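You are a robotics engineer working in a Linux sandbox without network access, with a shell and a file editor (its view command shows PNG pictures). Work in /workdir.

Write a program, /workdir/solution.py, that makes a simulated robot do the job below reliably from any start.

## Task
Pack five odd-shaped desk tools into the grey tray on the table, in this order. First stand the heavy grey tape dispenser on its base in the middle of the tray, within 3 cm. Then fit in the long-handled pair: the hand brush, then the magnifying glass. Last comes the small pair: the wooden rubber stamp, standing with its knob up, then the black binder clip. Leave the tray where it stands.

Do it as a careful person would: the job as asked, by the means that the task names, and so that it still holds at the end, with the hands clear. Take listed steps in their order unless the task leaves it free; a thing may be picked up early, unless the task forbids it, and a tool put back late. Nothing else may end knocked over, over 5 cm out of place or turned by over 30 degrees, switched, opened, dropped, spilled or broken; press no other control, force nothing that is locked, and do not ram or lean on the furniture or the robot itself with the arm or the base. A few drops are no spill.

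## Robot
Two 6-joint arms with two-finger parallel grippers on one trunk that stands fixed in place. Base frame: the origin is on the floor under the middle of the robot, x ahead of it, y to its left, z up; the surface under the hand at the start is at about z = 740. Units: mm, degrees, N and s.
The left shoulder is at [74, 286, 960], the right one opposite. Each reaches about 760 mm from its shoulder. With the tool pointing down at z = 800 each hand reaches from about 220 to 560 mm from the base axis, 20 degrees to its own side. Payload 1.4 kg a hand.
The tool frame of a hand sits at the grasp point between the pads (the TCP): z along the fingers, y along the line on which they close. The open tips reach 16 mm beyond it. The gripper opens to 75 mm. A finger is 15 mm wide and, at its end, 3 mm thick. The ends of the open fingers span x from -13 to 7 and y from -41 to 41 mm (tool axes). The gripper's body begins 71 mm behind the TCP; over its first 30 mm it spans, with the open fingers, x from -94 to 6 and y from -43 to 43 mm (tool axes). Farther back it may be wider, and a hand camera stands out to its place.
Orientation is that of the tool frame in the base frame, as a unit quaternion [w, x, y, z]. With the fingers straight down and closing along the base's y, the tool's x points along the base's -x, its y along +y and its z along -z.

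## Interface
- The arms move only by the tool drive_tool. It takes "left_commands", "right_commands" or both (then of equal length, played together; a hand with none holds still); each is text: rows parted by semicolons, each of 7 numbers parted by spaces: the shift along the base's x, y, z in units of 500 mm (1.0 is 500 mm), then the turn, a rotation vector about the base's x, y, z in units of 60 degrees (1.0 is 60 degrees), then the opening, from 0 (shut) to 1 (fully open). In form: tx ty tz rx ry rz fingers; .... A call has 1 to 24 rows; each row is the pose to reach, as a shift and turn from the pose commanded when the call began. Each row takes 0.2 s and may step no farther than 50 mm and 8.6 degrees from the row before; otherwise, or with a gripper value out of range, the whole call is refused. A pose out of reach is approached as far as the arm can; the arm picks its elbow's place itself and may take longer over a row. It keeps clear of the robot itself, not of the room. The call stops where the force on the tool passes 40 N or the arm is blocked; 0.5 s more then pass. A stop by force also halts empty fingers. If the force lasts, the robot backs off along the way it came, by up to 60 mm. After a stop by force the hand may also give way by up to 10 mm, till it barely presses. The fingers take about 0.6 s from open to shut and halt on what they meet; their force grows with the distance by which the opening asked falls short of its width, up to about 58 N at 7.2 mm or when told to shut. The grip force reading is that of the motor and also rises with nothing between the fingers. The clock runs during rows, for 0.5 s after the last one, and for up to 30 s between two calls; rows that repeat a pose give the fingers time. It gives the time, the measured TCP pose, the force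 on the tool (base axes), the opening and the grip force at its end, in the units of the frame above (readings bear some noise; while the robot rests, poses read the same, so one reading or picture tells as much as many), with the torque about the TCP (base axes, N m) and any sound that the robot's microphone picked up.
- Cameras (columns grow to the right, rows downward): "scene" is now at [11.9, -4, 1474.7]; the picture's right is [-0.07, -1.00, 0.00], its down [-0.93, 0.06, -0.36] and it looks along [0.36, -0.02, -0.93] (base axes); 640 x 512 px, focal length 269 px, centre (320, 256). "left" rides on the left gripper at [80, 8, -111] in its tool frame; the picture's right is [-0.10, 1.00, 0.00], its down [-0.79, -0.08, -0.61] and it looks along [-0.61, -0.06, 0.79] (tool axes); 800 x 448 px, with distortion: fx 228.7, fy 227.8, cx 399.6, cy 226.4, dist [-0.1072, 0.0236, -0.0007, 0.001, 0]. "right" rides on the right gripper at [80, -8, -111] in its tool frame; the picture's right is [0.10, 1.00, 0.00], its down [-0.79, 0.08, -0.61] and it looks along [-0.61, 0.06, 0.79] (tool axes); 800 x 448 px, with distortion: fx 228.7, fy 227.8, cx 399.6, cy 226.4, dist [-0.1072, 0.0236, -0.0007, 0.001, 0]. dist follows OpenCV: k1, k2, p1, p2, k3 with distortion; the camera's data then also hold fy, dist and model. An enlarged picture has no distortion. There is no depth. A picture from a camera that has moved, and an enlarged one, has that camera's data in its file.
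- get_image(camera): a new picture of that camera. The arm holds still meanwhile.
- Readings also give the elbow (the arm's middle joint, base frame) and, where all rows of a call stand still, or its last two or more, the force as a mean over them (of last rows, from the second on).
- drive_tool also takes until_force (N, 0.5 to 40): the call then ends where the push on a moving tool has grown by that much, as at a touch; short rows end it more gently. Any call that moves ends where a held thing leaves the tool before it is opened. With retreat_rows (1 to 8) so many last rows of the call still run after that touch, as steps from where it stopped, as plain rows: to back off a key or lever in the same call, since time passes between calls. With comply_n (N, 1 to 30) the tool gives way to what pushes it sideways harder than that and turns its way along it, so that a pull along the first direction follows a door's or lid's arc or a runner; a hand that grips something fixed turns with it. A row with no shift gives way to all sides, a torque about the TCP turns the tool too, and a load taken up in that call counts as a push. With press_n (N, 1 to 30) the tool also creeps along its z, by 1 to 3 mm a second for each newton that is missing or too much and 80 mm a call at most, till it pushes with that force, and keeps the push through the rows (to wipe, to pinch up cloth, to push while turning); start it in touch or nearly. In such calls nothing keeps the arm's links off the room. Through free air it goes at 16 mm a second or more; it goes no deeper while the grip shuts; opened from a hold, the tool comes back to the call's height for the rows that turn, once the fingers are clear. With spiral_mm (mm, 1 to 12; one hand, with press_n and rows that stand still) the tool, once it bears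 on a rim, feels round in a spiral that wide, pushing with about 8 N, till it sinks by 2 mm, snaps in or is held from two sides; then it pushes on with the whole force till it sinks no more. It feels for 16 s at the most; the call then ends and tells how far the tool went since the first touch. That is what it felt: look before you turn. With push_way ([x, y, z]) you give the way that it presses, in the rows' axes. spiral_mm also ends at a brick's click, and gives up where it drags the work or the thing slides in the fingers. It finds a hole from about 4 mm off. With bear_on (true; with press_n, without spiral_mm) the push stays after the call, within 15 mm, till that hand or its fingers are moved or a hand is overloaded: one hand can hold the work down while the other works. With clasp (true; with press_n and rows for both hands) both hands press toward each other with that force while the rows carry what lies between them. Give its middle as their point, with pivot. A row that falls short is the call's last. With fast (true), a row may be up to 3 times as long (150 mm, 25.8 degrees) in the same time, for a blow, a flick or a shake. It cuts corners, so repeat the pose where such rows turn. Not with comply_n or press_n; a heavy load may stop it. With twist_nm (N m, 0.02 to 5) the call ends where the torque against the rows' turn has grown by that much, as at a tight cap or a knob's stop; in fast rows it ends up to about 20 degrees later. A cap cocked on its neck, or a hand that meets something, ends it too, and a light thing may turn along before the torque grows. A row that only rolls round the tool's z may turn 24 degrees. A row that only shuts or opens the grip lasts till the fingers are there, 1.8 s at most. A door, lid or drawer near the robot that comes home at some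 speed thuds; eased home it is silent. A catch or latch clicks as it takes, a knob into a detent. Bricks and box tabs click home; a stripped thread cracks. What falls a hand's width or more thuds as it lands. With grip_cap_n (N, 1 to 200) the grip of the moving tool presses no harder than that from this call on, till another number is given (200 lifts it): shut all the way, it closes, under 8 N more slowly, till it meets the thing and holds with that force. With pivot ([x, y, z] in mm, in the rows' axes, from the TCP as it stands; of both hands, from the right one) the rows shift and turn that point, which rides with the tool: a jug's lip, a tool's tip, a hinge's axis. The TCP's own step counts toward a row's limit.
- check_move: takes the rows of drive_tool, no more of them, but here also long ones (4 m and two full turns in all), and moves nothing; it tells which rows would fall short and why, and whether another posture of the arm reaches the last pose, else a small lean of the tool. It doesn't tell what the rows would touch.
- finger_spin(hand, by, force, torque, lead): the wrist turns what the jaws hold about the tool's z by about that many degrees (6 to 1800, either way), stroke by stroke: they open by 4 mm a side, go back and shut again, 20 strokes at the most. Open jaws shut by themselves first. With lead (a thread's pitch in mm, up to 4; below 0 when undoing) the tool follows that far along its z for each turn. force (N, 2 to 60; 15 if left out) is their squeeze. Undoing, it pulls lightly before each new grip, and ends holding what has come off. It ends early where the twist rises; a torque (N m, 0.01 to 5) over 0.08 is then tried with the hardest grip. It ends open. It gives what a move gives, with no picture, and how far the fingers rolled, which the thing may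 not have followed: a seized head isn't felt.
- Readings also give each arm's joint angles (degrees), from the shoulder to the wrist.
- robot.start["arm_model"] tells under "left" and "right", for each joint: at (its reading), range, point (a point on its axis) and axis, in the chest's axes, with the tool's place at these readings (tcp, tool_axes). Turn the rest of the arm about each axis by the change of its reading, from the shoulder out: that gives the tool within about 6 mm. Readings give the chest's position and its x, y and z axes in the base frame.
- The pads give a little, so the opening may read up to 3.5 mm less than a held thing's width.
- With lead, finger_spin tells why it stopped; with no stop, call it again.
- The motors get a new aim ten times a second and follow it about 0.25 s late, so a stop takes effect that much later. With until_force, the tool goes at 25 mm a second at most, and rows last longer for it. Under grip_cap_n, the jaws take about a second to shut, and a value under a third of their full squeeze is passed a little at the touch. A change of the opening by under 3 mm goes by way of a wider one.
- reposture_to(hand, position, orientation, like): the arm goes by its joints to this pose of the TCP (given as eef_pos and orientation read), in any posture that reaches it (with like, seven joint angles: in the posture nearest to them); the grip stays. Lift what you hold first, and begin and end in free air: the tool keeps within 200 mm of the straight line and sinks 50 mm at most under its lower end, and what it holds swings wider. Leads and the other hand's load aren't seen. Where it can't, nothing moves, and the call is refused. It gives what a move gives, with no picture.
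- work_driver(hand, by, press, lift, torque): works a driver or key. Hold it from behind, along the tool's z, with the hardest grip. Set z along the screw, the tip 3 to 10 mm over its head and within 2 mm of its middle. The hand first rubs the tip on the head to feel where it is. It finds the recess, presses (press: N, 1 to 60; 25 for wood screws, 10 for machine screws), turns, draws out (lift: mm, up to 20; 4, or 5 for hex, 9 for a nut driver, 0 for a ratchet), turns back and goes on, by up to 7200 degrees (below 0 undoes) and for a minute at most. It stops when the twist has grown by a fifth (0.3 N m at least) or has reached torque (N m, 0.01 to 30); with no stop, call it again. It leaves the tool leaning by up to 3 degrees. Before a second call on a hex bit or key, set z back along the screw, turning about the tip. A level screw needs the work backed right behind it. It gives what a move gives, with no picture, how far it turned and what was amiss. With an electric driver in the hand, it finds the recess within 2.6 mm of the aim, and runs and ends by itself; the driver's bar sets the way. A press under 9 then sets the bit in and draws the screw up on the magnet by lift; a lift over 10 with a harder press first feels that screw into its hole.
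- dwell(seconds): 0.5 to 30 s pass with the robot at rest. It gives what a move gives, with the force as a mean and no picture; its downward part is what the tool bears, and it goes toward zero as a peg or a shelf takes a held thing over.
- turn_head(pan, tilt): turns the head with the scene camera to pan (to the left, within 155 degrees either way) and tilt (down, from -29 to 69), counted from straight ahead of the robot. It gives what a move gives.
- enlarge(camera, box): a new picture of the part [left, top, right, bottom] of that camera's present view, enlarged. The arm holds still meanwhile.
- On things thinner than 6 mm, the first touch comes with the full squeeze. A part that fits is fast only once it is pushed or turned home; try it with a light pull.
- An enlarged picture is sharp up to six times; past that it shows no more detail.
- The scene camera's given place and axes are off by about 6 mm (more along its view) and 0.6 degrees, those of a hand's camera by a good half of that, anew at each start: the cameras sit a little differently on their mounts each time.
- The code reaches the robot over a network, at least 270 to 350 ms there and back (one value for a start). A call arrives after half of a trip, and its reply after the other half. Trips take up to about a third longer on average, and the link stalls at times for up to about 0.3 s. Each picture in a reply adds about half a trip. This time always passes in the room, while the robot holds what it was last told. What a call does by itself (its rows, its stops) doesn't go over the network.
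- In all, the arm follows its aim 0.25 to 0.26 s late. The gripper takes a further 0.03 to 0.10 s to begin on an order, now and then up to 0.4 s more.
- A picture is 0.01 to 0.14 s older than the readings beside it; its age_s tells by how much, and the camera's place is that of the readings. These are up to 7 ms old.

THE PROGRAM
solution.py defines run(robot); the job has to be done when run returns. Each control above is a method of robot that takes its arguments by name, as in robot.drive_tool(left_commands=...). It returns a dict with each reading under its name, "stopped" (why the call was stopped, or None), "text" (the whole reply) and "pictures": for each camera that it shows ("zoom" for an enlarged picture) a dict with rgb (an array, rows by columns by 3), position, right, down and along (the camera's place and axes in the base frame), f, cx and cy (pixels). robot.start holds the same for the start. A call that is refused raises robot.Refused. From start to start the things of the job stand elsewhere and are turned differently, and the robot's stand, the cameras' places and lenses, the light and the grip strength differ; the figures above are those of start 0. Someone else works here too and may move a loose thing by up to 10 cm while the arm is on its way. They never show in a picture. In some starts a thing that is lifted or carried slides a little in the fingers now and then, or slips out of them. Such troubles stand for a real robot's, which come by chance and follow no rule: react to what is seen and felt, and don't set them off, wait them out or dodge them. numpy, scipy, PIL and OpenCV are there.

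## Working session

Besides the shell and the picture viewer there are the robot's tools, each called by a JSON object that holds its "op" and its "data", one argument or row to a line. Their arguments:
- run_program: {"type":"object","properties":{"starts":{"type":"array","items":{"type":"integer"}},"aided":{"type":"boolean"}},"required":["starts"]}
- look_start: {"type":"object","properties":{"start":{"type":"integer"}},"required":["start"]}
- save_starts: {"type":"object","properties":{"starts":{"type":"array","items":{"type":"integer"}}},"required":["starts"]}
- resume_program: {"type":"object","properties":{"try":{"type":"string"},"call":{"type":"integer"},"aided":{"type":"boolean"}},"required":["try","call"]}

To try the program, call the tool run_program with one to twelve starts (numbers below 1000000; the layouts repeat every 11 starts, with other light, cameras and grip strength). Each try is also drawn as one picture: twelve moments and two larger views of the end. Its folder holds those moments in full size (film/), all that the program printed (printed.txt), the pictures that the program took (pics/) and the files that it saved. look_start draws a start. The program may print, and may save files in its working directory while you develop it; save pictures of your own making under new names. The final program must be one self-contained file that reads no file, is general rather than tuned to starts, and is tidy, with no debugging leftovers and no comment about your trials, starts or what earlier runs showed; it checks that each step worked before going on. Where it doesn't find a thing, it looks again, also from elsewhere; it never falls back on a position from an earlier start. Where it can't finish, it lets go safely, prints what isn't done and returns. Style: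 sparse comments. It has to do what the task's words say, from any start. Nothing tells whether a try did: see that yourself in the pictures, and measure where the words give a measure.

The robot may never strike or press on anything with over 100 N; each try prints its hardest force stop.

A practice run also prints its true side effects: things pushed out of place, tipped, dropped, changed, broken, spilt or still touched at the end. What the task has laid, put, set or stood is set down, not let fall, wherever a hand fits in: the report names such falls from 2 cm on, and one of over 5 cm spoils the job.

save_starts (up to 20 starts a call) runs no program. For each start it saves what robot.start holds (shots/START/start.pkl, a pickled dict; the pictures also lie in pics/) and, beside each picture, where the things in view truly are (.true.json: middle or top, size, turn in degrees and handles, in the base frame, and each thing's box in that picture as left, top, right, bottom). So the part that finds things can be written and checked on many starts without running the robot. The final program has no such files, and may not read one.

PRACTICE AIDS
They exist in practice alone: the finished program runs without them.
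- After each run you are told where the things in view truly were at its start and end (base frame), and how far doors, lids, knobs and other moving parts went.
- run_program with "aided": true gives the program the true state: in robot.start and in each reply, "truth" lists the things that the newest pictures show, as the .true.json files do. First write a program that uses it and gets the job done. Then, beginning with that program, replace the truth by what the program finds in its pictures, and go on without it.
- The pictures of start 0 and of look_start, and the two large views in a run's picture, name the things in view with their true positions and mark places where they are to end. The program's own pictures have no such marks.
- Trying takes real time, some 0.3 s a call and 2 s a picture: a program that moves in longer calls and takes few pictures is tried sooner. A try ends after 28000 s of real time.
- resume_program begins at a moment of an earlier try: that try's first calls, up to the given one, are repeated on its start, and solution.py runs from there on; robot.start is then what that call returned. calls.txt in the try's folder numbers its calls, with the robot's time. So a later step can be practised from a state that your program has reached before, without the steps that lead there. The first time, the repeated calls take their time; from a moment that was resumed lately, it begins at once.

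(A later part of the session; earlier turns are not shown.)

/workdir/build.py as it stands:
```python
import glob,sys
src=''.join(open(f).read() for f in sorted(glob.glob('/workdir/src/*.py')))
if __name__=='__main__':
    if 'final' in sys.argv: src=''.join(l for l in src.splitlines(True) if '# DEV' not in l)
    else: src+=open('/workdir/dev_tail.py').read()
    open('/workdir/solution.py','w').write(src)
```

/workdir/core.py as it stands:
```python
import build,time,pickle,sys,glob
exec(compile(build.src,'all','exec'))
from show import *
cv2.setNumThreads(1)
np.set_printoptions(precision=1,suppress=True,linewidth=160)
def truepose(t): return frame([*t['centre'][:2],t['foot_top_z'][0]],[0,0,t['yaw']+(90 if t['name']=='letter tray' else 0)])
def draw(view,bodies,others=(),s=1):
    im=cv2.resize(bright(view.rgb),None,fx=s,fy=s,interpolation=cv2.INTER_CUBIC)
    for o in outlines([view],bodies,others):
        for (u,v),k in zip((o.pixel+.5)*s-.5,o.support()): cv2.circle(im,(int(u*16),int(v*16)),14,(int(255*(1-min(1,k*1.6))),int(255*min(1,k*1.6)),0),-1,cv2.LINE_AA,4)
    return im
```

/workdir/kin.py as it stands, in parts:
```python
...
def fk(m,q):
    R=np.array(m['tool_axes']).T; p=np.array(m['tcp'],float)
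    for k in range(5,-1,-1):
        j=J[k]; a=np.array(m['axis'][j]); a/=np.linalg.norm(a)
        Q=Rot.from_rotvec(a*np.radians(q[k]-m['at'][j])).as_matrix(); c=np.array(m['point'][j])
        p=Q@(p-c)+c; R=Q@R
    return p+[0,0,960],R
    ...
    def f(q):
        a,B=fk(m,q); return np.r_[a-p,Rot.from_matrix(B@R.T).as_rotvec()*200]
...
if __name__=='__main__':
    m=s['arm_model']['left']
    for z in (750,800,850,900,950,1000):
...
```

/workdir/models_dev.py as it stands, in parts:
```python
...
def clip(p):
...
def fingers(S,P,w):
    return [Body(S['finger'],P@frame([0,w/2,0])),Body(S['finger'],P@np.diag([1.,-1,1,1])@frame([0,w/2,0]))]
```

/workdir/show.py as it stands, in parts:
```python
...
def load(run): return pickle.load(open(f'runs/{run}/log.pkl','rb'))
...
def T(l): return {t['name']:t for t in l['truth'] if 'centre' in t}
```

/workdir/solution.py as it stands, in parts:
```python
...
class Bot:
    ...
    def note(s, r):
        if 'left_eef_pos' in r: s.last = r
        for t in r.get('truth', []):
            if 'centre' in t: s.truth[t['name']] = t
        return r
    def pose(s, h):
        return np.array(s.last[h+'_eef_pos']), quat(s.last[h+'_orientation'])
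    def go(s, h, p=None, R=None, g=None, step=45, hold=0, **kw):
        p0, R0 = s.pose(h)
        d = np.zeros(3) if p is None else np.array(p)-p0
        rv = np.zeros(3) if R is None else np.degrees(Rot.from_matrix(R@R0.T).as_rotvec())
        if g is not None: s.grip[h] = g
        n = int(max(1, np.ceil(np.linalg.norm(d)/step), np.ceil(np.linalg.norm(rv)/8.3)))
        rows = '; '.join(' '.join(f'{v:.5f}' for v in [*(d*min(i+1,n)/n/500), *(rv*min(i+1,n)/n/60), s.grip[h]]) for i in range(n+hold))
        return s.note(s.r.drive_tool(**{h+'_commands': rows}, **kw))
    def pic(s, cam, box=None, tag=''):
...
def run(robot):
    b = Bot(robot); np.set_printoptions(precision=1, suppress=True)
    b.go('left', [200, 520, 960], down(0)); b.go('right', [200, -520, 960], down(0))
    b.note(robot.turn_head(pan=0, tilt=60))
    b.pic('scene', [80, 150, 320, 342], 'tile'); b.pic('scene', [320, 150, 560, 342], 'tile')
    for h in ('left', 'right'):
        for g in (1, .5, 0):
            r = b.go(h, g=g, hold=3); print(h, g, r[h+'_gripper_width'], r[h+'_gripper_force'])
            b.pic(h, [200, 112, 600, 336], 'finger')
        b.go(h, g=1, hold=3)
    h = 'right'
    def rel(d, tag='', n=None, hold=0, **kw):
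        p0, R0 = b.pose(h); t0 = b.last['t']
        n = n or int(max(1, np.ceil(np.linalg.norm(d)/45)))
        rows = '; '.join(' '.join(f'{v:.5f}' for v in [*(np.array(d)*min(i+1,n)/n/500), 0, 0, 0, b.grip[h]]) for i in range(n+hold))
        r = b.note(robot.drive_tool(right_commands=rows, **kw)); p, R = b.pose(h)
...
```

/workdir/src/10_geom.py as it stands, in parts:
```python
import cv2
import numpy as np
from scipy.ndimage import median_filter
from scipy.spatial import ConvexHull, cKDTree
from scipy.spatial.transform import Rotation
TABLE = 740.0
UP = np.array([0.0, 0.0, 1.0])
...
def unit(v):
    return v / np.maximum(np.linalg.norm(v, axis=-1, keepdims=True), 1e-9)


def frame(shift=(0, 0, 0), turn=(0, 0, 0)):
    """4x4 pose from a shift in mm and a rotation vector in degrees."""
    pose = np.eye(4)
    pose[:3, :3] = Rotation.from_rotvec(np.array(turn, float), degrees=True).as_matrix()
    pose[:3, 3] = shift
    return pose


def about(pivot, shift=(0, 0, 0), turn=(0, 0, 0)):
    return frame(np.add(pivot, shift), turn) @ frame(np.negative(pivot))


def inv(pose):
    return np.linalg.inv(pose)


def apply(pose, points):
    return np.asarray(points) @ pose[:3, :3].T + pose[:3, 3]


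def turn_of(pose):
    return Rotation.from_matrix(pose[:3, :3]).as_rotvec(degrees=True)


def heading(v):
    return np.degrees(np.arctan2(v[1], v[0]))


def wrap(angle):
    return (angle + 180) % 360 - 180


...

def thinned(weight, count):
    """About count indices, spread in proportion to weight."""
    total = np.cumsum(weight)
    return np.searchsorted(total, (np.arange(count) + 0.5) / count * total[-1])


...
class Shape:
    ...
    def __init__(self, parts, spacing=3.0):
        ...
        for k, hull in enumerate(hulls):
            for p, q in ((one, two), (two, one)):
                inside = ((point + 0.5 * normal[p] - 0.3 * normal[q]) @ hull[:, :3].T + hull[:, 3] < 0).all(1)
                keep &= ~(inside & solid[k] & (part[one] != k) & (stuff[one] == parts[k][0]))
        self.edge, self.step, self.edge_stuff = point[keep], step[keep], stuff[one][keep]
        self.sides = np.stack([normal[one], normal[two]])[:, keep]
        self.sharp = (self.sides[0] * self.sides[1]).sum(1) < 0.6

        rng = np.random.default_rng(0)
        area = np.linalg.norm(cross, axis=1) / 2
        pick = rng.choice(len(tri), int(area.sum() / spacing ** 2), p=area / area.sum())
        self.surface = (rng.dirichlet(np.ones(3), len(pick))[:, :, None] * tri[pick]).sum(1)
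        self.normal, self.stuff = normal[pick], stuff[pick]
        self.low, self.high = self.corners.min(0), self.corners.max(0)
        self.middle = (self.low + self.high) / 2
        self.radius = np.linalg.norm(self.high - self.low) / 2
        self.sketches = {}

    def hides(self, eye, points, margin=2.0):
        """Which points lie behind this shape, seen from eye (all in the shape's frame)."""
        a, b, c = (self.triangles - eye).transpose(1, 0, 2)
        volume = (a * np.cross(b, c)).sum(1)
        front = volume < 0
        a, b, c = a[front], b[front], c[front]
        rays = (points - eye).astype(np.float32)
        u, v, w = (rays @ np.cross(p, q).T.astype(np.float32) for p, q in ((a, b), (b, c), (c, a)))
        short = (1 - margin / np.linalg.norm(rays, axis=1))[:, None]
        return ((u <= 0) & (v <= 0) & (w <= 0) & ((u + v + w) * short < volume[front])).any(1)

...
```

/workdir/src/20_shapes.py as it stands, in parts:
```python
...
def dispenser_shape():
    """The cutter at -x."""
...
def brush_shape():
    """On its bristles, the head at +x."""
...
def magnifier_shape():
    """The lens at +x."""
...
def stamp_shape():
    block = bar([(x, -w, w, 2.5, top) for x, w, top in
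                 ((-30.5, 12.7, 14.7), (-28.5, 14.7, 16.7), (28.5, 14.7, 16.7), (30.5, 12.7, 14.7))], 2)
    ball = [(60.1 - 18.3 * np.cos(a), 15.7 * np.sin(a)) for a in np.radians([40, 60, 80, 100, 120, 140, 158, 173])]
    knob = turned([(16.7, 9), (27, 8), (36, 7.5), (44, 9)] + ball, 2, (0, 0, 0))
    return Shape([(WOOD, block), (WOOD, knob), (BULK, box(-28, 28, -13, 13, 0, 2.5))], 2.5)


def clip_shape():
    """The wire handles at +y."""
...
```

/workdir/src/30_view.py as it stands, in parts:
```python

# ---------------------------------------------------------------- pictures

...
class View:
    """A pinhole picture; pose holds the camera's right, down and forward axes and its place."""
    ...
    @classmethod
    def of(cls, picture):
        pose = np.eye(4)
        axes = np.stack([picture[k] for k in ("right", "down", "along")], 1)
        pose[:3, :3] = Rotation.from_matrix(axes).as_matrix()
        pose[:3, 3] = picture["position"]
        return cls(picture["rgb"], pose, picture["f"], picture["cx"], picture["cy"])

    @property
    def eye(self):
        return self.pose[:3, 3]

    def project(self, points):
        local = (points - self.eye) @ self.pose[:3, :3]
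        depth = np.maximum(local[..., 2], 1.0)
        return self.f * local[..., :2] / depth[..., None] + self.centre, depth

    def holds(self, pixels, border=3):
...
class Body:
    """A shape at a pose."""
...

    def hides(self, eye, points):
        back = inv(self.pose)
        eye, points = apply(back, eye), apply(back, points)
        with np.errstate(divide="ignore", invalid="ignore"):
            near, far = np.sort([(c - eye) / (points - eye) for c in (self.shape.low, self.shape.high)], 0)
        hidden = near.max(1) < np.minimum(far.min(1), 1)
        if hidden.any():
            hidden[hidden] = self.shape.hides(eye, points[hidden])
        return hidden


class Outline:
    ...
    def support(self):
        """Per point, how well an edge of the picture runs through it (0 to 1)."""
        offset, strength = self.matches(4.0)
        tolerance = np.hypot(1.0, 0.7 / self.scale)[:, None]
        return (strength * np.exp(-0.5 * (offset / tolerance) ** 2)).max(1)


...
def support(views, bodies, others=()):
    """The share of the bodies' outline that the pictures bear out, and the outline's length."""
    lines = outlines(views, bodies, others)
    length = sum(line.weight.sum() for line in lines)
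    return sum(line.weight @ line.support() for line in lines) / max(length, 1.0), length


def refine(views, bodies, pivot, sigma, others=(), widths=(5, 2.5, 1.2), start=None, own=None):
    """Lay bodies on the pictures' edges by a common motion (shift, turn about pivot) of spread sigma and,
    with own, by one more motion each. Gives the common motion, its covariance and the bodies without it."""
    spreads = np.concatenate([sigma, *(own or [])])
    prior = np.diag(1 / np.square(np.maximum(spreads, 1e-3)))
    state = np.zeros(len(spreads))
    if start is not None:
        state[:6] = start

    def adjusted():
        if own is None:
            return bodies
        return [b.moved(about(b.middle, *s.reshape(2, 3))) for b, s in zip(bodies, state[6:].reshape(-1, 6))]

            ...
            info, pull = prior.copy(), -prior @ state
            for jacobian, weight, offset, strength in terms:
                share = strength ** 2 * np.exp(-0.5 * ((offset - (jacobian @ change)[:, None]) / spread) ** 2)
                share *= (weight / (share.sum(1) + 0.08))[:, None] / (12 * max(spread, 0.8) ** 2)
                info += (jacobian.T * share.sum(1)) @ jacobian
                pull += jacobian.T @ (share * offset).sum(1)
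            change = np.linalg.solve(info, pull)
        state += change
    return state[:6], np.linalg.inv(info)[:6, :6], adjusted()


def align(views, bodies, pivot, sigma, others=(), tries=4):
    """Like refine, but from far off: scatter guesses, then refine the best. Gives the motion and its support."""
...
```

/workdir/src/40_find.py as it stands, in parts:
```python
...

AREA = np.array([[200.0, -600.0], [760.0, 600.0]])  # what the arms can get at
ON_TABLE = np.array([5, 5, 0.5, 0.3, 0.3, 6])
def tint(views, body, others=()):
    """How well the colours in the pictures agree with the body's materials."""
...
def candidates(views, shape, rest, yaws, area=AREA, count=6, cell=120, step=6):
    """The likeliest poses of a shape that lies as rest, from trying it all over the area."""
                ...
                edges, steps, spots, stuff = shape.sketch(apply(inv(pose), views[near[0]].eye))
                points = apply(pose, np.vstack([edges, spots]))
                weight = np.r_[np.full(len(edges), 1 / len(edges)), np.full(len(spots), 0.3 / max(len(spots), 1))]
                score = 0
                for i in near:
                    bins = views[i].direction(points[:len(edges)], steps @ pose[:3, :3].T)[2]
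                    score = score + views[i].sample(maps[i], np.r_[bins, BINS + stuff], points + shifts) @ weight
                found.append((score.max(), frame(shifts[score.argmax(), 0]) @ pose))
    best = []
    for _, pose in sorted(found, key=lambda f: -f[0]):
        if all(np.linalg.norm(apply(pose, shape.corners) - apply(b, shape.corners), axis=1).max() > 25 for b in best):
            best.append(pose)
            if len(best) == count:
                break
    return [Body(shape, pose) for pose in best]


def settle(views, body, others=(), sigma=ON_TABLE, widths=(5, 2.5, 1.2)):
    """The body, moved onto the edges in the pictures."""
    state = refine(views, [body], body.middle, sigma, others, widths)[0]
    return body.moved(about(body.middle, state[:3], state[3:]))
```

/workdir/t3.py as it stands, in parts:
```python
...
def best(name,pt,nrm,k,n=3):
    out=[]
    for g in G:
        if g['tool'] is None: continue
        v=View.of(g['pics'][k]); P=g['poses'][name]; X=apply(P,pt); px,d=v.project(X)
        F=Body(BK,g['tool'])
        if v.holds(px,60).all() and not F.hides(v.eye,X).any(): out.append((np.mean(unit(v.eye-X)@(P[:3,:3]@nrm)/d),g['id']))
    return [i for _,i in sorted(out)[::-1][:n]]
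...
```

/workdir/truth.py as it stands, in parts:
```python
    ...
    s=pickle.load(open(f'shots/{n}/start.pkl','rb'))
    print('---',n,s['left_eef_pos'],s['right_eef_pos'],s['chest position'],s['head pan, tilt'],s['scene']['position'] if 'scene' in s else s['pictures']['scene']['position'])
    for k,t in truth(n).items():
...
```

View /workdir/v/a.png

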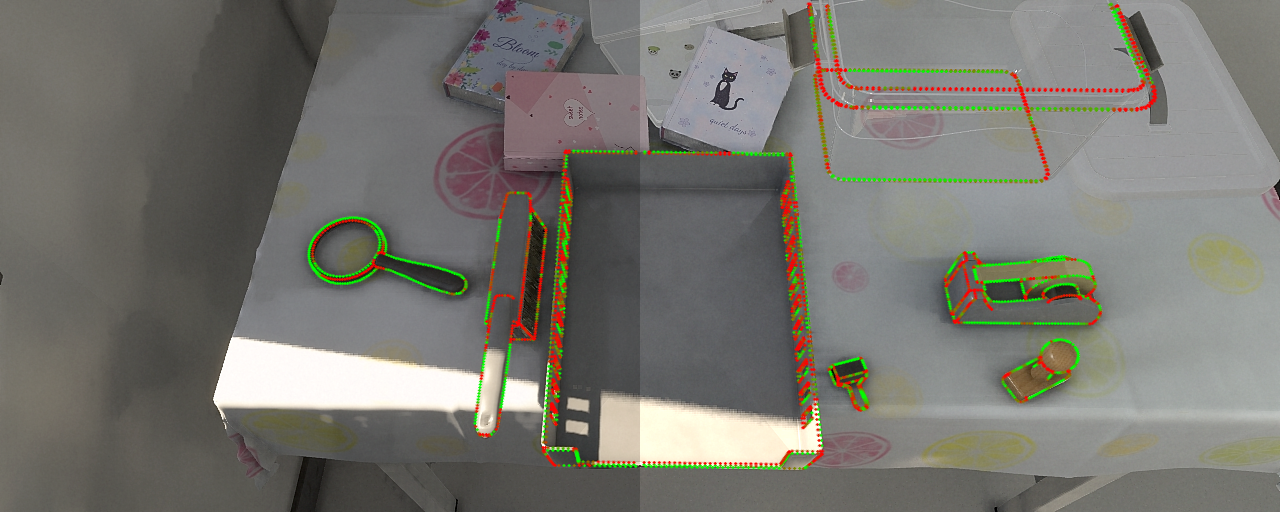

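```bash
cd /workdir
python - <<'E'
s=open('/workdir/src/10_geom.py').read()
a=s.index("        rng = np.random.default_rng(0)\n        area"); b=s.index("        self.low, self.high")
s=s[:a]+'''        self.areas = np.linalg.norm(cross, axis=1) / 2
        self.surface, pick = self.scatter(spacing)
        self.normal, self.stuff = normal[pick], stuff[pick]
        self.cloud = sieved(self.scatter(1.5)[0], 2)
'''+s[b:]
s=s.replace('''    def hides(self, eye, points, margin=2.0):''','''    def scatter(self, spacing):
        """Points all over the surface and the triangles they lie on."""
        rng = np.random.default_rng(0)
        pick = rng.choice(len(self.areas), int(self.areas.sum() / spacing ** 2), p=self.areas / self.areas.sum())
        return (rng.dirichlet(np.ones(3), len(pick))[:, :, None] * self.triangles[pick]).sum(1), pick

    def hides(self, eye, points, margin=2.0):''')
s=s.replace('''def thinned(weight, count):''','''def sieved(points, size):
    """One point for each cube of that size."""
    return points[np.unique(np.floor(points / size).astype(int) @ (1, 2000, 4000000), return_index=True)[1]]


def thinned(weight, count):''')
s=s.replace('''def apply(pose, points):
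    return np.asarray(points) @ pose[:3, :3].T + pose[:3, 3]
''','''def apply(pose, points):
    """Points carried by a pose, or by each of a stack of poses."""
    shift = pose[:3, 3] if pose.ndim == 2 else pose[..., None, :3, 3]
    return np.asarray(points) @ np.swapaxes(pose[..., :3, :3], -1, -2) + shift
''')
s=s.replace('''    """4x4 pose from a shift in mm and a rotation vector in degrees."""
    pose = np.eye(4)
    pose[:3, :3] = Rotation.from_rotvec(np.array(turn, float), degrees=True).as_matrix()
    pose[:3, 3] = shift
    return pose
''','''    """4x4 pose, or a stack of them, from a shift in mm and a rotation vector in degrees."""
    shift, turn = np.broadcast_arrays(np.array(shift, float), np.array(turn, float))
    pose = np.zeros((*shift.shape[:-1], 4, 4))
    pose[..., :3, :3] = Rotation.from_rotvec(turn.copy(), degrees=True).as_matrix()
    pose[..., :3, 3], pose[..., 3, 3] = shift, 1
    return pose
''')
s=s.replace("Rotation.from_matrix(pose[:3, :3]).as_rotvec","Rotation.from_matrix(pose[..., :3, :3]).as_rotvec")
s=s.replace("np.arctan2(v[1], v[0])","np.arctan2(v[..., 1], v[..., 0])")
s=s.replace('''def heading(v):''','''def slant(v):
    return np.degrees(np.arccos(np.clip(v[..., 2], -1, 1)))


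def heading(v):''')
s=s.replace("import ConvexHull, cKDTree","import ConvexHull")
s=s.replace("import cv2\n","import copy\n\nimport cv2\n")
open('/workdir/src/10_geom.py','w').write(s)
s=open('/workdir/src/30_view.py').read()
s=s.replace('''    @property
    def eye(self):''','''    def at(self, pose):
        view = copy.copy(self)
        view.pose = pose
        return view

    @property
    def eye(self):''')
s=s.replace('''    def hides(self, eye, points):
        back''','''    def distance(self, other):
        """How far its farthest corner lies from the same corner of the other."""
        return np.linalg.norm(apply(self.pose, self.shape.corners) - apply(other.pose, self.shape.corners), axis=1).max()

    def hides(self, eye, points):
        back''')
s=s.replace("def refine(views, bodies, pivot, sigma, others=(), widths=(5, 2.5, 1.2), start=None, own=None):","def refine(views, bodies, pivot, sigma, others=(), widths=(5, 2.5, 1.2), start=None, own=None):")
s=s.replace("Gives the common motion, its covariance and the bodies without it.","Gives the common motion and the bodies moved by their own.")
s=s.replace("    return state[:6], np.linalg.inv(info)[:6, :6], adjusted()","    return state[:6], adjusted()")
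open('/workdir/src/30_view.py','w').write(s)
s=open('/workdir/src/40_find.py').read()
a=s.index("    best = []"); b=s.index("def settle")
s=s[:a]+'''    best = []
    for _, pose in sorted(found, key=lambda f: -f[0]):
        if len(best) < count and all(Body(shape, pose).distance(b) > 25 for b in best):
            best.append(Body(shape, pose))
    return best


'''+s[b:]
open('/workdir/src/40_find.py','w').write(s)
E
cat > src/25_tools.py <<'E'


class Tool:
    """A thing to pack: its shape, the other ways it can lie, and where the pads may take it."""

    def __init__(self, name, shape, spots, lying, rolls=(0,), upright=False, span=360):
        self.name, self.shape, self.upright = name, shape, upright
        self.rests = [self.resting(frame(turn=turn)) for turn in [(0, 0, 0)] + lying]
        self.yaws = np.arange(0, span, min(630 / shape.radius, 15))
        self.points = sieved(shape.cloud, 7)
        grips = []
        for point, axis, depth, cost in spots:
            axis = unit(np.array(axis, float))
            for closing in (axis, -axis):
                base = frame(point)
                normal = unit(np.cross(closing, UP if abs(axis[2]) < 0.9 else (1, 0, 0)))
                base[:3, :3] = np.c_[normal, closing, np.cross(normal, closing)]
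                for spin in range(0, 360, 10):
                    for roll in rolls:
                        pose = base @ frame(turn=(0, spin, 0)) @ frame(turn=(roll, 0, 0)) @ frame((2, 0, depth - 16))
                        x, y, z = apply(inv(pose), self.points).T
                        between = (z < 16) & (x < 8) & (x > z - 20)
                        if between.any() and not ((z < -54) & (np.abs(x) < 100) & (np.abs(y) < 50)).any():
                            grips.append((pose, 2 * np.abs(y[between]).max(), cost + (roll / 9) ** 2))
        self.grips, self.widths, self.costs = (np.array(column) for column in zip(*grips))

    def resting(self, turn):
        corners = apply(turn, self.shape.corners)
        return frame((0, 0, -corners[:, 2].min())) @ turn


def level(*headings):
    return [(np.cos(a), np.sin(a), 0) for a in np.radians(headings)]


def make_tools():
    """In packing order. A spot is (point, closing axis, reach of the tips past it, cost)."""
    across = (0, 1, 0)
    return [
        Tool("tape dispenser", dispenser_shape(),
             [((x, 0, 24), across, 18, cost) for x, cost in ((4, 0), (-8, 1), (16, 1))],
             [(90, 0, 0), (-90, 0, 0)], upright=True),
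        Tool("hand brush", brush_shape(),
             [((25, 0, 55), across, 13, 0), ((25, 0, 55), across, 8, 1), ((-40, 0, 60), across, 14, 1.5)],
             [(96, 0, 0), (-96, 0, 0)], upright=True),
        Tool("magnifying glass", magnifier_shape(),
             [((x, 0, 8.6), across, 6.5, cost) for x, cost in ((-6, 0), (-22, 0.7), (-45, 2.5))],
             [], rolls=(0, -8, 8, -16, 16)),
        Tool("rubber stamp", stamp_shape(),
             [((0, 0, 60), axis, 13, 0) for axis in level(0, 30, 60, 90, 120, 150)],
             [(91, 0, 0), (0, 103, 0)], upright=True, span=180),
        Tool("binder clip", clip_shape(), [((0, -16, 8), (1, 0, 0), 6, 0)],
             [(172, 0, 0), (0, 90, 0)], rolls=(0, -8, 8, -16, 16)),
    ]
E
cat > src/50_arm.py <<'E'


# ---------------------------------------------------------------- the arms

OPEN = 75.0
DOWN = frame(turn=(0, 180, 0))


class Trouble(Exception):
    """A step didn't work; the hand has to clear away and the table be looked at again."""


class Chain:
    """An arm's kinematics, for stacks of poses."""

    def __init__(self, model, chest):
        live = [j for j, axis in enumerate(model["axis"]) if np.any(axis)]
        self.axes = unit(np.array(model["axis"], float)[live] @ chest[:3, :3].T)
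        self.points = apply(chest, np.array(model["point"])[live])
        self.at = np.array(model["at"])[live]
        self.low, self.high = np.array(model["range"], float)[live].T
        self.low[2] = 24  # the elbow stays bent
        tool = frame(model["tcp"])
        tool[:3, :3] = np.transpose(model["tool_axes"])
        self.tool = chest @ tool

    def forward(self, angles):
        motion, axes, points = np.tile(np.eye(4), (len(angles), 1, 1)), [], []
        for axis, point, turn in zip(self.axes, self.points, (angles - self.at).T):
            axes.append(motion[:, :3, :3] @ axis)
            points.append(apply(motion, point)[:, 0] if motion.ndim > 3 else motion[:, :3, :3] @ point + motion[:, :3, 3])
            motion = motion @ about(point, turn=turn[:, None] * axis)
        poses, axes, points = motion @ self.tool, np.stack(axes, 1), np.stack(points, 1)
        return poses, np.concatenate([np.radians(np.cross(axes, poses[:, None, :3, 3] - points)), 3 * axes], 2)

    def slack(self, poses):
        """Degrees left to the nearest joint limit at each pose; negative where it is out of reach."""
        angles = np.tile([0.0, 30, 90, 60, 90, 0], (len(poses), 1))
        for _ in range(12):
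            now, jacobian = self.forward(angles)
            miss = np.c_[poses[:, :3, 3] - now[:, :3, 3], 3 * turn_of(poses @ np.swapaxes(now, 1, 2) * 1)]
            step = np.linalg.solve(jacobian @ np.swapaxes(jacobian, 1, 2) + 0.05 * np.eye(6), jacobian @ miss[..., None])[..., 0]
            step /= np.maximum(np.abs(step).max(1, keepdims=True) / 35, 1)
            angles = np.clip(angles + step, self.low - 1, self.high + 1)
        miss = np.linalg.norm(miss, axis=1)
        return np.where(miss < 2, np.minimum(angles - self.low, self.high - angles).min(1), -1 - miss)


class Arm:
    """One hand. pose is where the pictures say it is; read is where its motors say it is."""

    def __init__(self, robot, side):
        self.robot, self.side = robot, side
        start = robot.start
        chest = frame(start["chest position"])
        chest[:3, :3] = np.transpose(start["chest axes"])
        self.chain = Chain(start["arm_model"][side], chest)
        self.park = frame(self.chain.points[0] * (1, 1, 0) + (140, 220 if side == "left" else -220, TABLE + 220)) @ DOWN
        self.shift, self.turn = np.zeros(3), np.zeros(3)
        self.opening, self.mount = OPEN, None
        self.note(start)

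    def note(self, reply):
        w, x, y, z = reply[self.side + "_orientation"]
        self.read = frame(reply[self.side + "_eef_pos"], Rotation.from_quat([x, y, z, w]).as_rotvec(degrees=True))
        self.width = reply[self.side + "_gripper_width"]
        return reply

    def bearing(self, poses):
        return heading(poses[..., :3, 3] - self.chain.points[0])

    def offset(self, poses, sign):
        """Poses with the hand's error added or taken off; its tilt swings round with the arm."""
        swing = frame(turn=np.multiply.outer(self.bearing(poses), UP))[..., :3, :3]
        return about(poses[..., :3, 3], sign * self.shift, sign * swing @ self.turn) @ poses

    @property
    def pose(self):
        return self.offset(self.read, 1)

    def locate(self, pose):
        self.shift = pose[:3, 3] - self.read[:3, 3]
        self.turn = apply(frame(turn=-self.bearing(self.read) * UP), turn_of(pose @ inv(self.read)))

    def slack(self, poses):
        return self.chain.slack(self.offset(poses, -1))

    def parts(self, pose=None):
        pose, jaw = self.pose if pose is None else pose, frame((0, self.width / 2, 0))
        return [Body(FINGER, pose @ jaw), Body(FINGER, pose @ np.diag([1, -1, 1, 1]) @ jaw), Body(PALM, pose)]

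    def picture(self, box=(0, 0, 800, 448)):
        """A view in the tool's frame."""
        view = View.of(self.note(self.robot.enlarge(camera=self.side, box=list(box)))["pictures"]["zoom"])
        return view.at(inv(self.read) @ view.pose if self.mount is None else self.mount)

    def calibrate(self):
        """Find how the camera sits on the hand from where it sees the fingers."""
        self.mount = None
        view = self.picture((200, 112, 600, 336))
        *fingers, palm = self.parts(np.eye(4))
        state, share = align([view], fingers, view.eye, np.array([3.2, 2.2, 2.2, 0.2, 0.2, 0.2]), [palm])
        self.mount = inv(about(view.eye, state[:3], state[3:])) @ view.pose
        log("mount", self.side, state, share)  # DEV
        return share

    def way(self, start, goal, pace=40.0):
        """Poses from start to goal, turning the wrist through the middle of its range."""
        yaws = [self.bearing(p) + wrap(heading(-p[:3, 0] - (p[:3, 2] * 0)) - self.bearing(p)) for p in (start, goal)]
        tilts = [frame(turn=-yaw * UP) @ frame(turn=turn_of(p)) for yaw, p in zip(yaws, (start, goal))]
        shift, tilt = goal[:3, 3] - start[:3, 3], turn_of(tilts[1] @ inv(tilts[0]))
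        angle = abs(yaws[1] - yaws[0]) + np.linalg.norm(tilt)
        count = int(max(np.linalg.norm(shift) / pace, angle / min(pace / 4, 8))) + 1
        share = np.arange(1, count + 1)[:, None] / count
        return frame(start[:3, 3] + share * shift, (yaws[0] + share * (yaws[1] - yaws[0])) * UP) @ frame(turn=share * tilt) @ tilts[0]

    def play(self, poses):
        """Run through poses. Rows count from the last command, so whatever the arm trails by is made up."""
        for first in range(0, len(poses), 20):
            before = self.read if first == 0 else poses[first - 1]
            part = poses[first:first + 20]
            rows = np.c_[(part[:, :3, 3] - before[:3, 3]) / 500, turn_of(part @ inv(before)) / 60,
                         np.full(len(part), self.opening / OPEN)]
            text = "; ".join(" ".join(f"{value:.5f}" for value in row) for row in rows)
            reply = self.note(self.robot.drive_tool(**{self.side + "_commands": text}))
            if reply["stopped"]:
                raise Trouble(f"the {self.side} hand was {reply['stopped']}")

    def move(self, *goals, pace=40.0):
        ends = [self.read] + [self.offset(goal, -1) for goal in goals]
        self.play(np.concatenate([self.way(a, b, pace) for a, b in zip(ends, ends[1:])]))

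    def miss(self, goal):
        return np.linalg.norm(goal[:3, 3] - self.pose[:3, 3]) + 0.7 * np.linalg.norm(turn_of(goal @ inv(self.pose)))

    def reach(self, goal, within=2.5, tries=5, pace=20.0):
        """Move, then work off the joints' friction and sag. Tells whether the hand got there."""
        for _ in range(tries):
            if self.miss(goal) < within:
                break
            self.move(goal, pace=pace)
        return self.miss(goal) < within

    def jaws(self, opening):
        self.opening = float(np.clip(opening, 0, OPEN))
        self.play(np.array([self.read] * 3))
E
python - <<'E'
s=open('/workdir/src/50_arm.py').read()
s=s.replace("points.append(apply(motion, point)[:, 0] if motion.ndim > 3 else motion[:, :3, :3] @ point + motion[:, :3, 3])","points.append(motion[:, :3, :3] @ point + motion[:, :3, 3])")
s=s.replace("turn_of(poses @ np.swapaxes(now, 1, 2) * 1)","turn_of(poses[:, :3, :3] @ np.swapaxes(now[:, :3, :3], 1, 2))")
s=s.replace("heading(-p[:3, 0] - (p[:3, 2] * 0))","heading(p[:3, 1]) - 90")
open('/workdir/src/50_arm.py','w').write(s)
E
cat > t8.py <<'E'
t0=__import__('time').time()
from core import *
print(time.time()-t0); t0=time.time(); tools=make_tools(); print(time.time()-t0,[(len(t.grips),t.widths.min().round(),t.widths.max().round()) for t in tools])
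class R: start=pickle.load(open('shots/0/start.pkl','rb'))
a=Arm(R,'left'); print(a.read,a.park)
import kin
rng=np.random.default_rng(0); n=3000
q=rng.uniform([-60,-20,25,-20,40,-117],[60,90,150,87,140,117],(n,6)); P=a.chain.forward(q)[0]
m=(slant(-P[:,:3,2])<55)&(P[:,2,3]>740)&(P[:,2,3]<980)&(P[:,0,3]>150); P=P[m]; q=q[m]
t0=time.time(); s=a.chain.slack(P); print(len(P),time.time()-t0,(np.abs(s-np.minimum(q-a.chain.low,a.chain.high-q).min(1))>.5).mean())
print(q[s<0][:10],s[s<0][:10])
E
export OMP_NUM_THREADS=1 OPENBLAS_NUM_THREADS=1; python t8.py
```

```text
0.6971492767333984
0.20078706741333008 [(58, np.float64(57.0), np.float64(57.0)), (44, np.float64(21.0), np.float64(50.0)), (605, np.float64(16.0), np.float64(81.0)), (318, np.float64(30.0), np.float64(65.0)), (360, np.float64(32.0), np.float64(37.0))]
[[ -1.    0.    0.  266.6]
 [  0.    1.   -0.   63.7]
 [ -0.    0.   -1.  961.8]
 [  0.    0.    0.    1. ]] [[ -1.    0.    0.  200.1]
 [  0.    1.    0.  519.9]
 [ -0.    0.   -1.  960. ]
 [  0.    0.    0.    1. ]]
738 0.055821895599365234 0.0
[] []
```

```bash
cd /workdir && sed -i 's/AREA = np.array(\[\[200.0, -600.0\], \[760.0, 600.0\]\])/AREA = np.array([[200.0, -600.0], [680.0, 600.0]])/' src/40_find.py && cat > t9.py <<'E'
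from core import *
tools=make_tools(); ims=[]
for n in map(int,sys.argv[1:]):
    L=load(f'004_start{n}'); V=[View.of(l['pic']) for l in L if l['tag']=='tile']; tr={}
    for l in L[::-1]: tr.update(T(l))
    eye=V[0].eye; free=np.array([5,5,6,.5,.5,2])
    C=[settle(V,c,sigma=free) for c in candidates(V,TRAY,np.eye(4),np.arange(-12,13,3))]
    tray=max(C,key=lambda c:support(V,[c])[0])
    flat=frame([*tray.pose[:2,3],TABLE],[0,0,heading(tray.pose[:3,0])]); M=flat@inv(tray.pose); tray=Body(TRAY,flat)
    V=[v.at(M@v.pose) for v in V]
    print(n,'tray',round(support(V,[tray])[0],2),(M@V[0].pose-V[0].pose)[:3,3],turn_of(M),'true off',flat[:3,3]-truepose(tr['letter tray'])[:3,3] if 'letter tray' in tr else '')
    O=[tray]; D=flat@inv(truepose(tr['letter tray'])) if 'letter tray' in tr else np.eye(4)
    for t in tools:
        Z=[View.of(l['pic']) for l in L if l['tag']==t.name]; Z=[v.at(M@v.pose) for v in Z]
        C=[settle(V,c,O) for c in candidates(V,t.shape,np.eye(4),t.yaws,count=8)]
        R=sorted([(support(V,[c],O)[0],tint(V,c,O),c) for c in C],key=lambda r:-r[0]-.3*r[1])
        P=D@truepose(tr[t.name]); best=R[0][2]; R=R[:1]+[r for r in R if r[2].distance(best)>12][:3]; txt=[]
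        for q,k,c in R:
            z=settle(Z,c,O); txt.append(f'{q:.2f} {k:.2f} z{support(Z,[z],O)[0]:.2f} {tint(Z,z,O):.2f} d{np.linalg.norm(z.pose[:2,3]-P[:2,3]):3.0f} a{wrap(heading(z.pose[:3,0])-heading(P[:3,0])):4.0f}')
        print(f'  {t.name[:5]}',' | '.join(txt)); O.append(best)
E
export OMP_NUM_THREADS=1 OPENBLAS_NUM_THREADS=1; (python t9.py 22 23 24 25 26 27 > /tmp/a.txt &  python t9.py 28 29 30 31 32 > /tmp/b.txt; wait); cat /tmp/a.txt /tmp/b.txt | sort -s -k1,1 | cut -c1-170
```

```text
  binde 0.37 0.94 z0.51 0.96 d  1 a  -0 | 0.34 0.84 z0.00 0.00 d553 a-170 | 0.26 1.00 z0.29 1.00 d 32 a 179 | 0.17 0.94 z0.00 0.00 d528 a  85
  binde 0.34 0.95 z0.39 1.00 d 32 a-180 | 0.34 0.90 z0.45 0.98 d  1 a  -1 | 0.23 0.99 z0.00 0.00 d576 a -42 | 0.15 0.98 z0.00 0.00 d607 a 127
  binde 0.33 0.99 z0.44 1.00 d  2 a   0 | 0.23 0.95 z0.00 0.00 d363 a-129 | 0.21 1.00 z0.00 0.00 d470 a-151 | 0.21 0.90 z0.00 0.00 d510 a  49
  binde 0.43 1.00 z0.51 1.00 d  1 a   1 | 0.25 0.97 z0.00 0.00 d301 a -50 | 0.14 0.97 z0.03 0.95 d113 a 158 | 0.14 0.95 z0.16 0.95 d 28 a 161
  binde 0.35 0.94 z0.47 0.94 d  1 a  -1 | 0.29 0.94 z0.34 0.95 d 31 a 180 | 0.20 0.70 z0.00 0.00 d558 a-126 | 0.10 0.96 z0.00 0.00 d533 a  84
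  binde 0.33 0.97 z0.46 0.98 d  2 a  -0 | 0.30 0.84 z0.00 0.00 d319 a-165 | 0.20 0.99 z0.22 0.94 d154 a 112 | 0.17 0.92 z0.20 0.92 d 40 a-179
  binde 0.36 0.99 z0.47 0.98 d  1 a   0 | 0.28 0.93 z0.00 0.00 d269 a 134 | 0.19 0.92 z0.00 0.00 d278 a -40 | 0.18 0.89 z0.00 0.00 d510 a -15
  binde 0.44 1.00 z0.48 1.00 d  1 a  -0 | 0.27 0.97 z0.32 1.00 d 33 a 179 | 0.20 0.98 z0.00 0.00 d551 a-126 | 0.15 0.93 z0.00 0.00 d371 a 108
  binde 0.40 0.97 z0.47 0.98 d  1 a   0 | 0.33 0.96 z0.34 0.96 d 32 a-180 | 0.26 0.66 z0.00 0.00 d440 a-175 | 0.16 0.73 z0.00 0.00 d480 a -13
  binde 0.36 0.96 z0.50 0.98 d  1 a  -0 | 0.28 0.96 z0.36 0.98 d 31 a-180 | 0.18 0.84 z0.00 0.00 d323 a -15 | 0.17 0.79 z0.00 0.00 d333 a 176
  binde 0.39 0.96 z0.51 0.98 d  1 a   1 | 0.34 0.94 z0.00 0.00 d407 a -93 | 0.24 0.97 z0.32 0.98 d 31 a-178 | 0.20 1.00 z0.00 0.00 d563 a  41
  hand  0.37 0.53 z0.46 0.57 d  1 a  -0 | 0.24 0.50 z0.29 0.40 d 47 a   0 | 0.17 0.74 z0.34 0.52 d 28 a  -0 | 0.25 0.30 z0.18 0.46 d 62 a   2
  hand  0.43 0.13 z0.55 0.21 d  1 a   1 | 0.37 0.00 z0.55 0.20 d  1 a   1 | 0.27 0.20 z0.00 0.00 d272 a 180 | 0.26 0.00 z0.29 0.00 d195 a  88
  hand  0.55 0.60 z0.52 0.63 d  1 a   0 | 0.22 0.47 z0.36 0.48 d116 a 180 | 0.08 0.87 z0.00 0.00 d476 a -45 | 0.11 0.50 z0.11 0.61 d 13 a   9
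  hand  0.56 0.64 z0.59 0.64 d  0 a  -0 | 0.27 0.44 z0.30 0.44 d 59 a  -1 | 0.27 0.41 z0.35 0.54 d 55 a   1 | 0.15 0.78 z0.12 0.73 d 29 a   8
  hand  0.32 0.73 z0.36 0.73 d  1 a  -0 | 0.11 0.83 z0.10 0.76 d 27 a   7 | 0.18 0.54 z0.23 0.68 d 47 a   0 | 0.16 0.59 z0.21 0.53 d120 a 180
  hand  0.35 0.55 z0.51 0.61 d  2 a   1 | 0.32 0.43 z0.43 0.32 d 34 a   1 | 0.32 0.00 z0.00 0.00 d526 a  91 | 0.20 0.08 z0.00 0.00 d634 a  91
  hand  0.36 0.32 z0.40 0.36 d  1 a  -0 | 0.23 0.45 z0.31 0.40 d 29 a  -0 | 0.06 0.94 z0.00 0.00 d544 a -62 | 0.12 0.51 z0.19 0.49 d 28 a  -2
  hand  0.45 0.43 z0.50 0.43 d  2 a  -0 | 0.14 0.70 z0.15 0.73 d 27 a   6 | 0.23 0.32 z0.32 0.32 d 66 a   3 | 0.07 0.84 z0.00 0.00 d540 a -55
  hand  0.45 0.70 z0.54 0.73 d  2 a   0 | 0.19 0.62 z0.28 0.46 d158 a-178 | 0.12 0.85 z0.13 0.82 d 27 a   8 | 0.21 0.44 z0.33 0.52 d 47 a   1
  hand  0.50 0.23 z0.60 0.30 d  0 a  -0 | 0.27 0.20 z0.43 0.34 d 40 a   0 | 0.05 0.73 z0.00 0.00 d567 a 139 | 0.22 0.08 z0.46 0.13 d125 a-180
  hand  0.54 0.33 z0.59 0.30 d  1 a   0 | 0.26 0.37 z0.28 0.38 d 43 a   3 | 0.13 0.68 z0.18 0.66 d 30 a   5 | 0.22 0.32 z0.41 0.24 d124 a-179
  magni 0.59 0.98 z0.62 0.98 d  1 a  -0 | 0.40 0.47 z0.43 0.48 d 37 a  40 | 0.40 0.48 z0.44 0.51 d 16 a  16 | 0.39 0.49 z0.43 0.48 d101 a 150
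  magni 0.56 0.81 z0.61 0.82 d  1 a   0 | 0.44 0.77 z0.48 0.77 d  6 a   8 | 0.38 0.42 z0.44 0.47 d 90 a 118 | 0.36 0.42 z0.41 0.42 d 82 a 102
  magni 0.65 0.98 z0.68 0.99 d  2 a  -0 | 0.52 0.98 z0.68 0.99 d  2 a  -0 | 0.48 0.55 z0.50 0.55 d 42 a -46 | 0.49 0.47 z0.51 0.48 d 14 a  14
  magni 0.63 0.91 z0.67 0.92 d  1 a  -0 | 0.45 0.58 z0.48 0.57 d 13 a  14 | 0.44 0.41 z0.46 0.42 d 12 a -14 | 0.41 0.40 z0.44 0.43 d 75 a  92
  magni 0.60 0.97 z0.65 0.96 d  2 a  -0 | 0.42 0.71 z0.46 0.71 d 10 a -13 | 0.43 0.47 z0.49 0.47 d 15 a  15 | 0.41 0.47 z0.48 0.61 d 13 a -16
  magni 0.55 0.76 z0.60 0.76 d  3 a   0 | 0.40 0.64 z0.43 0.63 d 10 a  14 | 0.35 0.38 z0.39 0.38 d 68 a  83 | 0.33 0.40 z0.38 0.41 d 56 a  67
  magni 0.63 0.95 z0.65 0.96 d  1 a  -0 | 0.45 0.69 z0.47 0.68 d 90 a-119 | 0.46 0.64 z0.48 0.62 d 12 a -14 | 0.45 0.65 z0.47 0.66 d 82 a-104
  magni 0.69 0.99 z0.71 0.98 d  3 a  -0 | 0.50 0.67 z0.52 0.66 d 13 a -16 | 0.49 0.44 z0.52 0.44 d 16 a  15 | 0.45 0.49 z0.48 0.50 d 76 a  87
  magni 0.68 0.99 z0.72 1.00 d  2 a   0 | 0.50 0.49 z0.53 0.50 d 13 a -13 | 0.47 0.47 z0.53 0.56 d 12 a  13 | 0.45 0.52 z0.49 0.52 d106 a-161
  magni 0.71 0.97 z0.71 0.97 d  2 a  -0 | 0.52 0.55 z0.52 0.49 d 11 a  13 | 0.52 0.51 z0.52 0.52 d 13 a -14 | 0.47 0.54 z0.50 0.51 d 66 a  79
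  magni 0.57 0.80 z0.65 0.81 d  1 a  -1 | 0.47 0.42 z0.49 0.42 d 12 a -14 | 0.46 0.45 z0.47 0.46 d 13 a  14 | 0.41 0.50 z0.43 0.49 d102 a 162
  rubbe 0.42 0.76 z0.55 0.83 d  0 a-179 | 0.22 0.64 z0.28 0.66 d  0 a  65 | 0.21 0.61 z0.27 0.66 d  1 a-122 | 0.18 0.59 z0.24 0.60 d  0 a 115
  rubbe 0.51 0.87 z0.63 0.91 d  1 a 179 | 0.24 0.72 z0.29 0.73 d  1 a 133 | 0.24 0.60 z0.30 0.61 d  1 a-129 | 0.24 0.58 z0.30 0.60 d  1 a  72
  rubbe 0.45 0.83 z0.58 0.87 d  1 a-180 | 0.25 0.82 z0.30 0.84 d  2 a-135 | 0.24 0.65 z0.28 0.66 d  2 a -75 | 0.26 0.00 z0.00 0.00 d416 a 144
  rubbe 0.50 0.85 z0.61 0.89 d  3 a-180 | 0.29 0.87 z0.33 0.89 d  3 a-133 | 0.27 0.81 z0.34 0.82 d  2 a-159 | 0.26 0.78 z0.29 0.79 d  3 a 131
  rubbe 0.43 0.97 z0.57 1.00 d  2 a  -0 | 0.26 0.87 z0.33 0.87 d  1 a 136 | 0.24 0.73 z0.28 0.73 d  2 a  55 | 0.17 0.00 z0.00 0.00 d246 a  75
  rubbe 0.46 0.75 z0.59 0.80 d  2 a 179 | 0.27 0.67 z0.33 0.66 d  2 a -44 | 0.22 0.73 z0.30 0.74 d  2 a-139 | 0.10 0.72 z0.34 0.81 d  1 a 161
  rubbe 0.45 0.96 z0.58 0.98 d  1 a  -0 | 0.25 0.88 z0.33 0.90 d  1 a 137 | 0.23 0.82 z0.33 0.84 d  1 a  44 | 0.10 0.57 z0.12 0.63 d 24 a 127
  rubbe 0.53 0.93 z0.66 0.95 d  2 a  -1 | 0.27 0.79 z0.31 0.80 d  2 a -33 | 0.28 0.68 z0.33 0.68 d  2 a  54 | 0.28 0.68 z0.32 0.69 d  2 a-108
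  rubbe 0.53 0.98 z0.55 0.99 d  1 a   0 | 0.24 0.91 z0.29 0.88 d  1 a  52 | 0.24 0.78 z0.30 0.79 d  1 a -44 | 0.22 0.75 z0.28 0.75 d  1 a  84
  rubbe 0.49 0.91 z0.61 0.93 d  1 a 180 | 0.25 0.76 z0.31 0.75 d  1 a 140 | 0.26 0.70 z0.31 0.71 d  1 a-142 | 0.23 0.69 z0.29 0.72 d  1 a  67
  rubbe 0.45 0.83 z0.60 0.85 d  1 a-179 | 0.24 0.71 z0.29 0.73 d  1 a-129 | 0.23 0.72 z0.27 0.72 d  1 a 119 | 0.14 0.55 z0.20 0.58 d 20 a -88
  tape  0.46 0.80 z0.55 0.81 d  0 a   0 | 0.17 0.65 z0.19 0.57 d  2 a-178 | 0.12 0.67 z0.12 0.71 d  8 a -14 | 0.10 0.61 z0.12 0.60 d  9 a  18
  tape  0.39 0.89 z0.48 0.92 d  1 a  -0 | 0.16 0.64 z0.19 0.65 d 12 a-168 | 0.15 0.64 z0.18 0.63 d  6 a-168 | 0.11 0.69 z0.13 0.67 d 13 a  19
  tape  0.43 0.89 z0.54 0.91 d  2 a   0 | 0.22 0.68 z0.25 0.69 d 28 a-170 | 0.18 0.72 z0.21 0.73 d  2 a-171 | 0.20 0.55 z0.26 0.56 d 26 a   0
  tape  0.45 0.90 z0.56 0.92 d  2 a  -0 | 0.19 0.74 z0.21 0.73 d  1 a-170 | 0.19 0.71 z0.21 0.72 d  1 a-170 | 0.13 0.64 z0.16 0.65 d 10 a  18
  tape  0.41 0.92 z0.48 0.93 d  2 a  -0 | 0.15 0.63 z0.17 0.62 d  5 a-167 | 0.16 0.57 z0.19 0.56 d 19 a-167 | 0.12 0.50 z0.14 0.49 d  9 a 171
  tape  0.44 0.84 z0.55 0.85 d  4 a  -0 | 0.19 0.60 z0.24 0.62 d 51 a 179 | 0.20 0.51 z0.25 0.53 d 29 a-169 | 0.16 0.62 z0.19 0.64 d  4 a-179
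  tape  0.43 0.92 z0.51 0.94 d  1 a  -0 | 0.14 0.76 z0.50 0.94 d  1 a  -0 | 0.19 0.54 z0.22 0.55 d 24 a-167 | 0.15 0.63 z0.18 0.62 d  2 a-168
  tape  0.42 0.89 z0.53 0.93 d  1 a   0 | 0.25 0.50 z0.33 0.52 d 29 a  -0 | 0.21 0.55 z0.27 0.56 d 17 a-167 | 0.17 0.59 z0.21 0.64 d 13 a-180
  tape  0.48 0.86 z0.55 0.89 d  0 a   0 | 0.23 0.53 z0.26 0.55 d 32 a-169 | 0.20 0.57 z0.23 0.55 d 10 a-170 | 0.20 0.56 z0.24 0.58 d 13 a-170
  tape  0.43 0.91 z0.55 0.92 d  1 a  -0 | 0.16 0.62 z0.19 0.61 d  2 a-170 | 0.12 0.63 z0.15 0.65 d 12 a  18 | 0.12 0.46 z0.00 0.00 d683 a 172
  tape  0.41 0.89 z0.51 0.92 d  1 a  -0 | 0.23 0.52 z0.25 0.52 d 22 a-166 | 0.22 0.51 z0.25 0.52 d 19 a-166 | 0.21 0.51 z0.25 0.52 d 39 a  -0
22 tray 0.33 [ 8.3 -4.9 -5.8] [0.4 0.6 0. ] true off [ 0.5 -2.9  0. ]
23 tray 0.36 [ 9.6 -3.1  5.8] [0.2 0.7 0. ] true off [ 8.2 -8.   0. ]
24 tray 0.38 [13.8 -7.  -8.7] [0.6 1.1 0. ] true off [-5.8 -1.2  0. ]
25 tray 0.44 [ 7.5 -0.7  6.2] [0.1 0.6 0. ] true off [-1.1 -2.   0. ]
26 tray 0.38 [11.1 -9.   0.2] [0.7 0.9 0. ] true off [ 11.9 -13.3   0. ]
27 tray 0.38 [-0.1 -3.6  8.8] [ 0.3 -0.  -0. ] true off [2.4 7.1 0. ]
28 tray 0.4 [ 9.8  4.8 -3.3] [-0.4  0.8 -0. ] true off [-1.5  8.8  0. ]
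29 tray 0.43 [16.3 -2.5  2.9] [0.2 1.3 0. ] true off [4.4 3.8 0. ]
30 tray 0.39 [  7.9 -12.5   3.1] [1.  0.6 0. ] true off [1.4 0.2 0. ]
31 tray 0.42 [ 6.1 -1.5  1.7] [0.1 0.5 0. ] true off [ 4.5 -1.4  0. ]
32 tray 0.4 [12.4  3.2 11.3] [-0.2  0.9 -0. ] true off [2.4 7.3 0. ]
```

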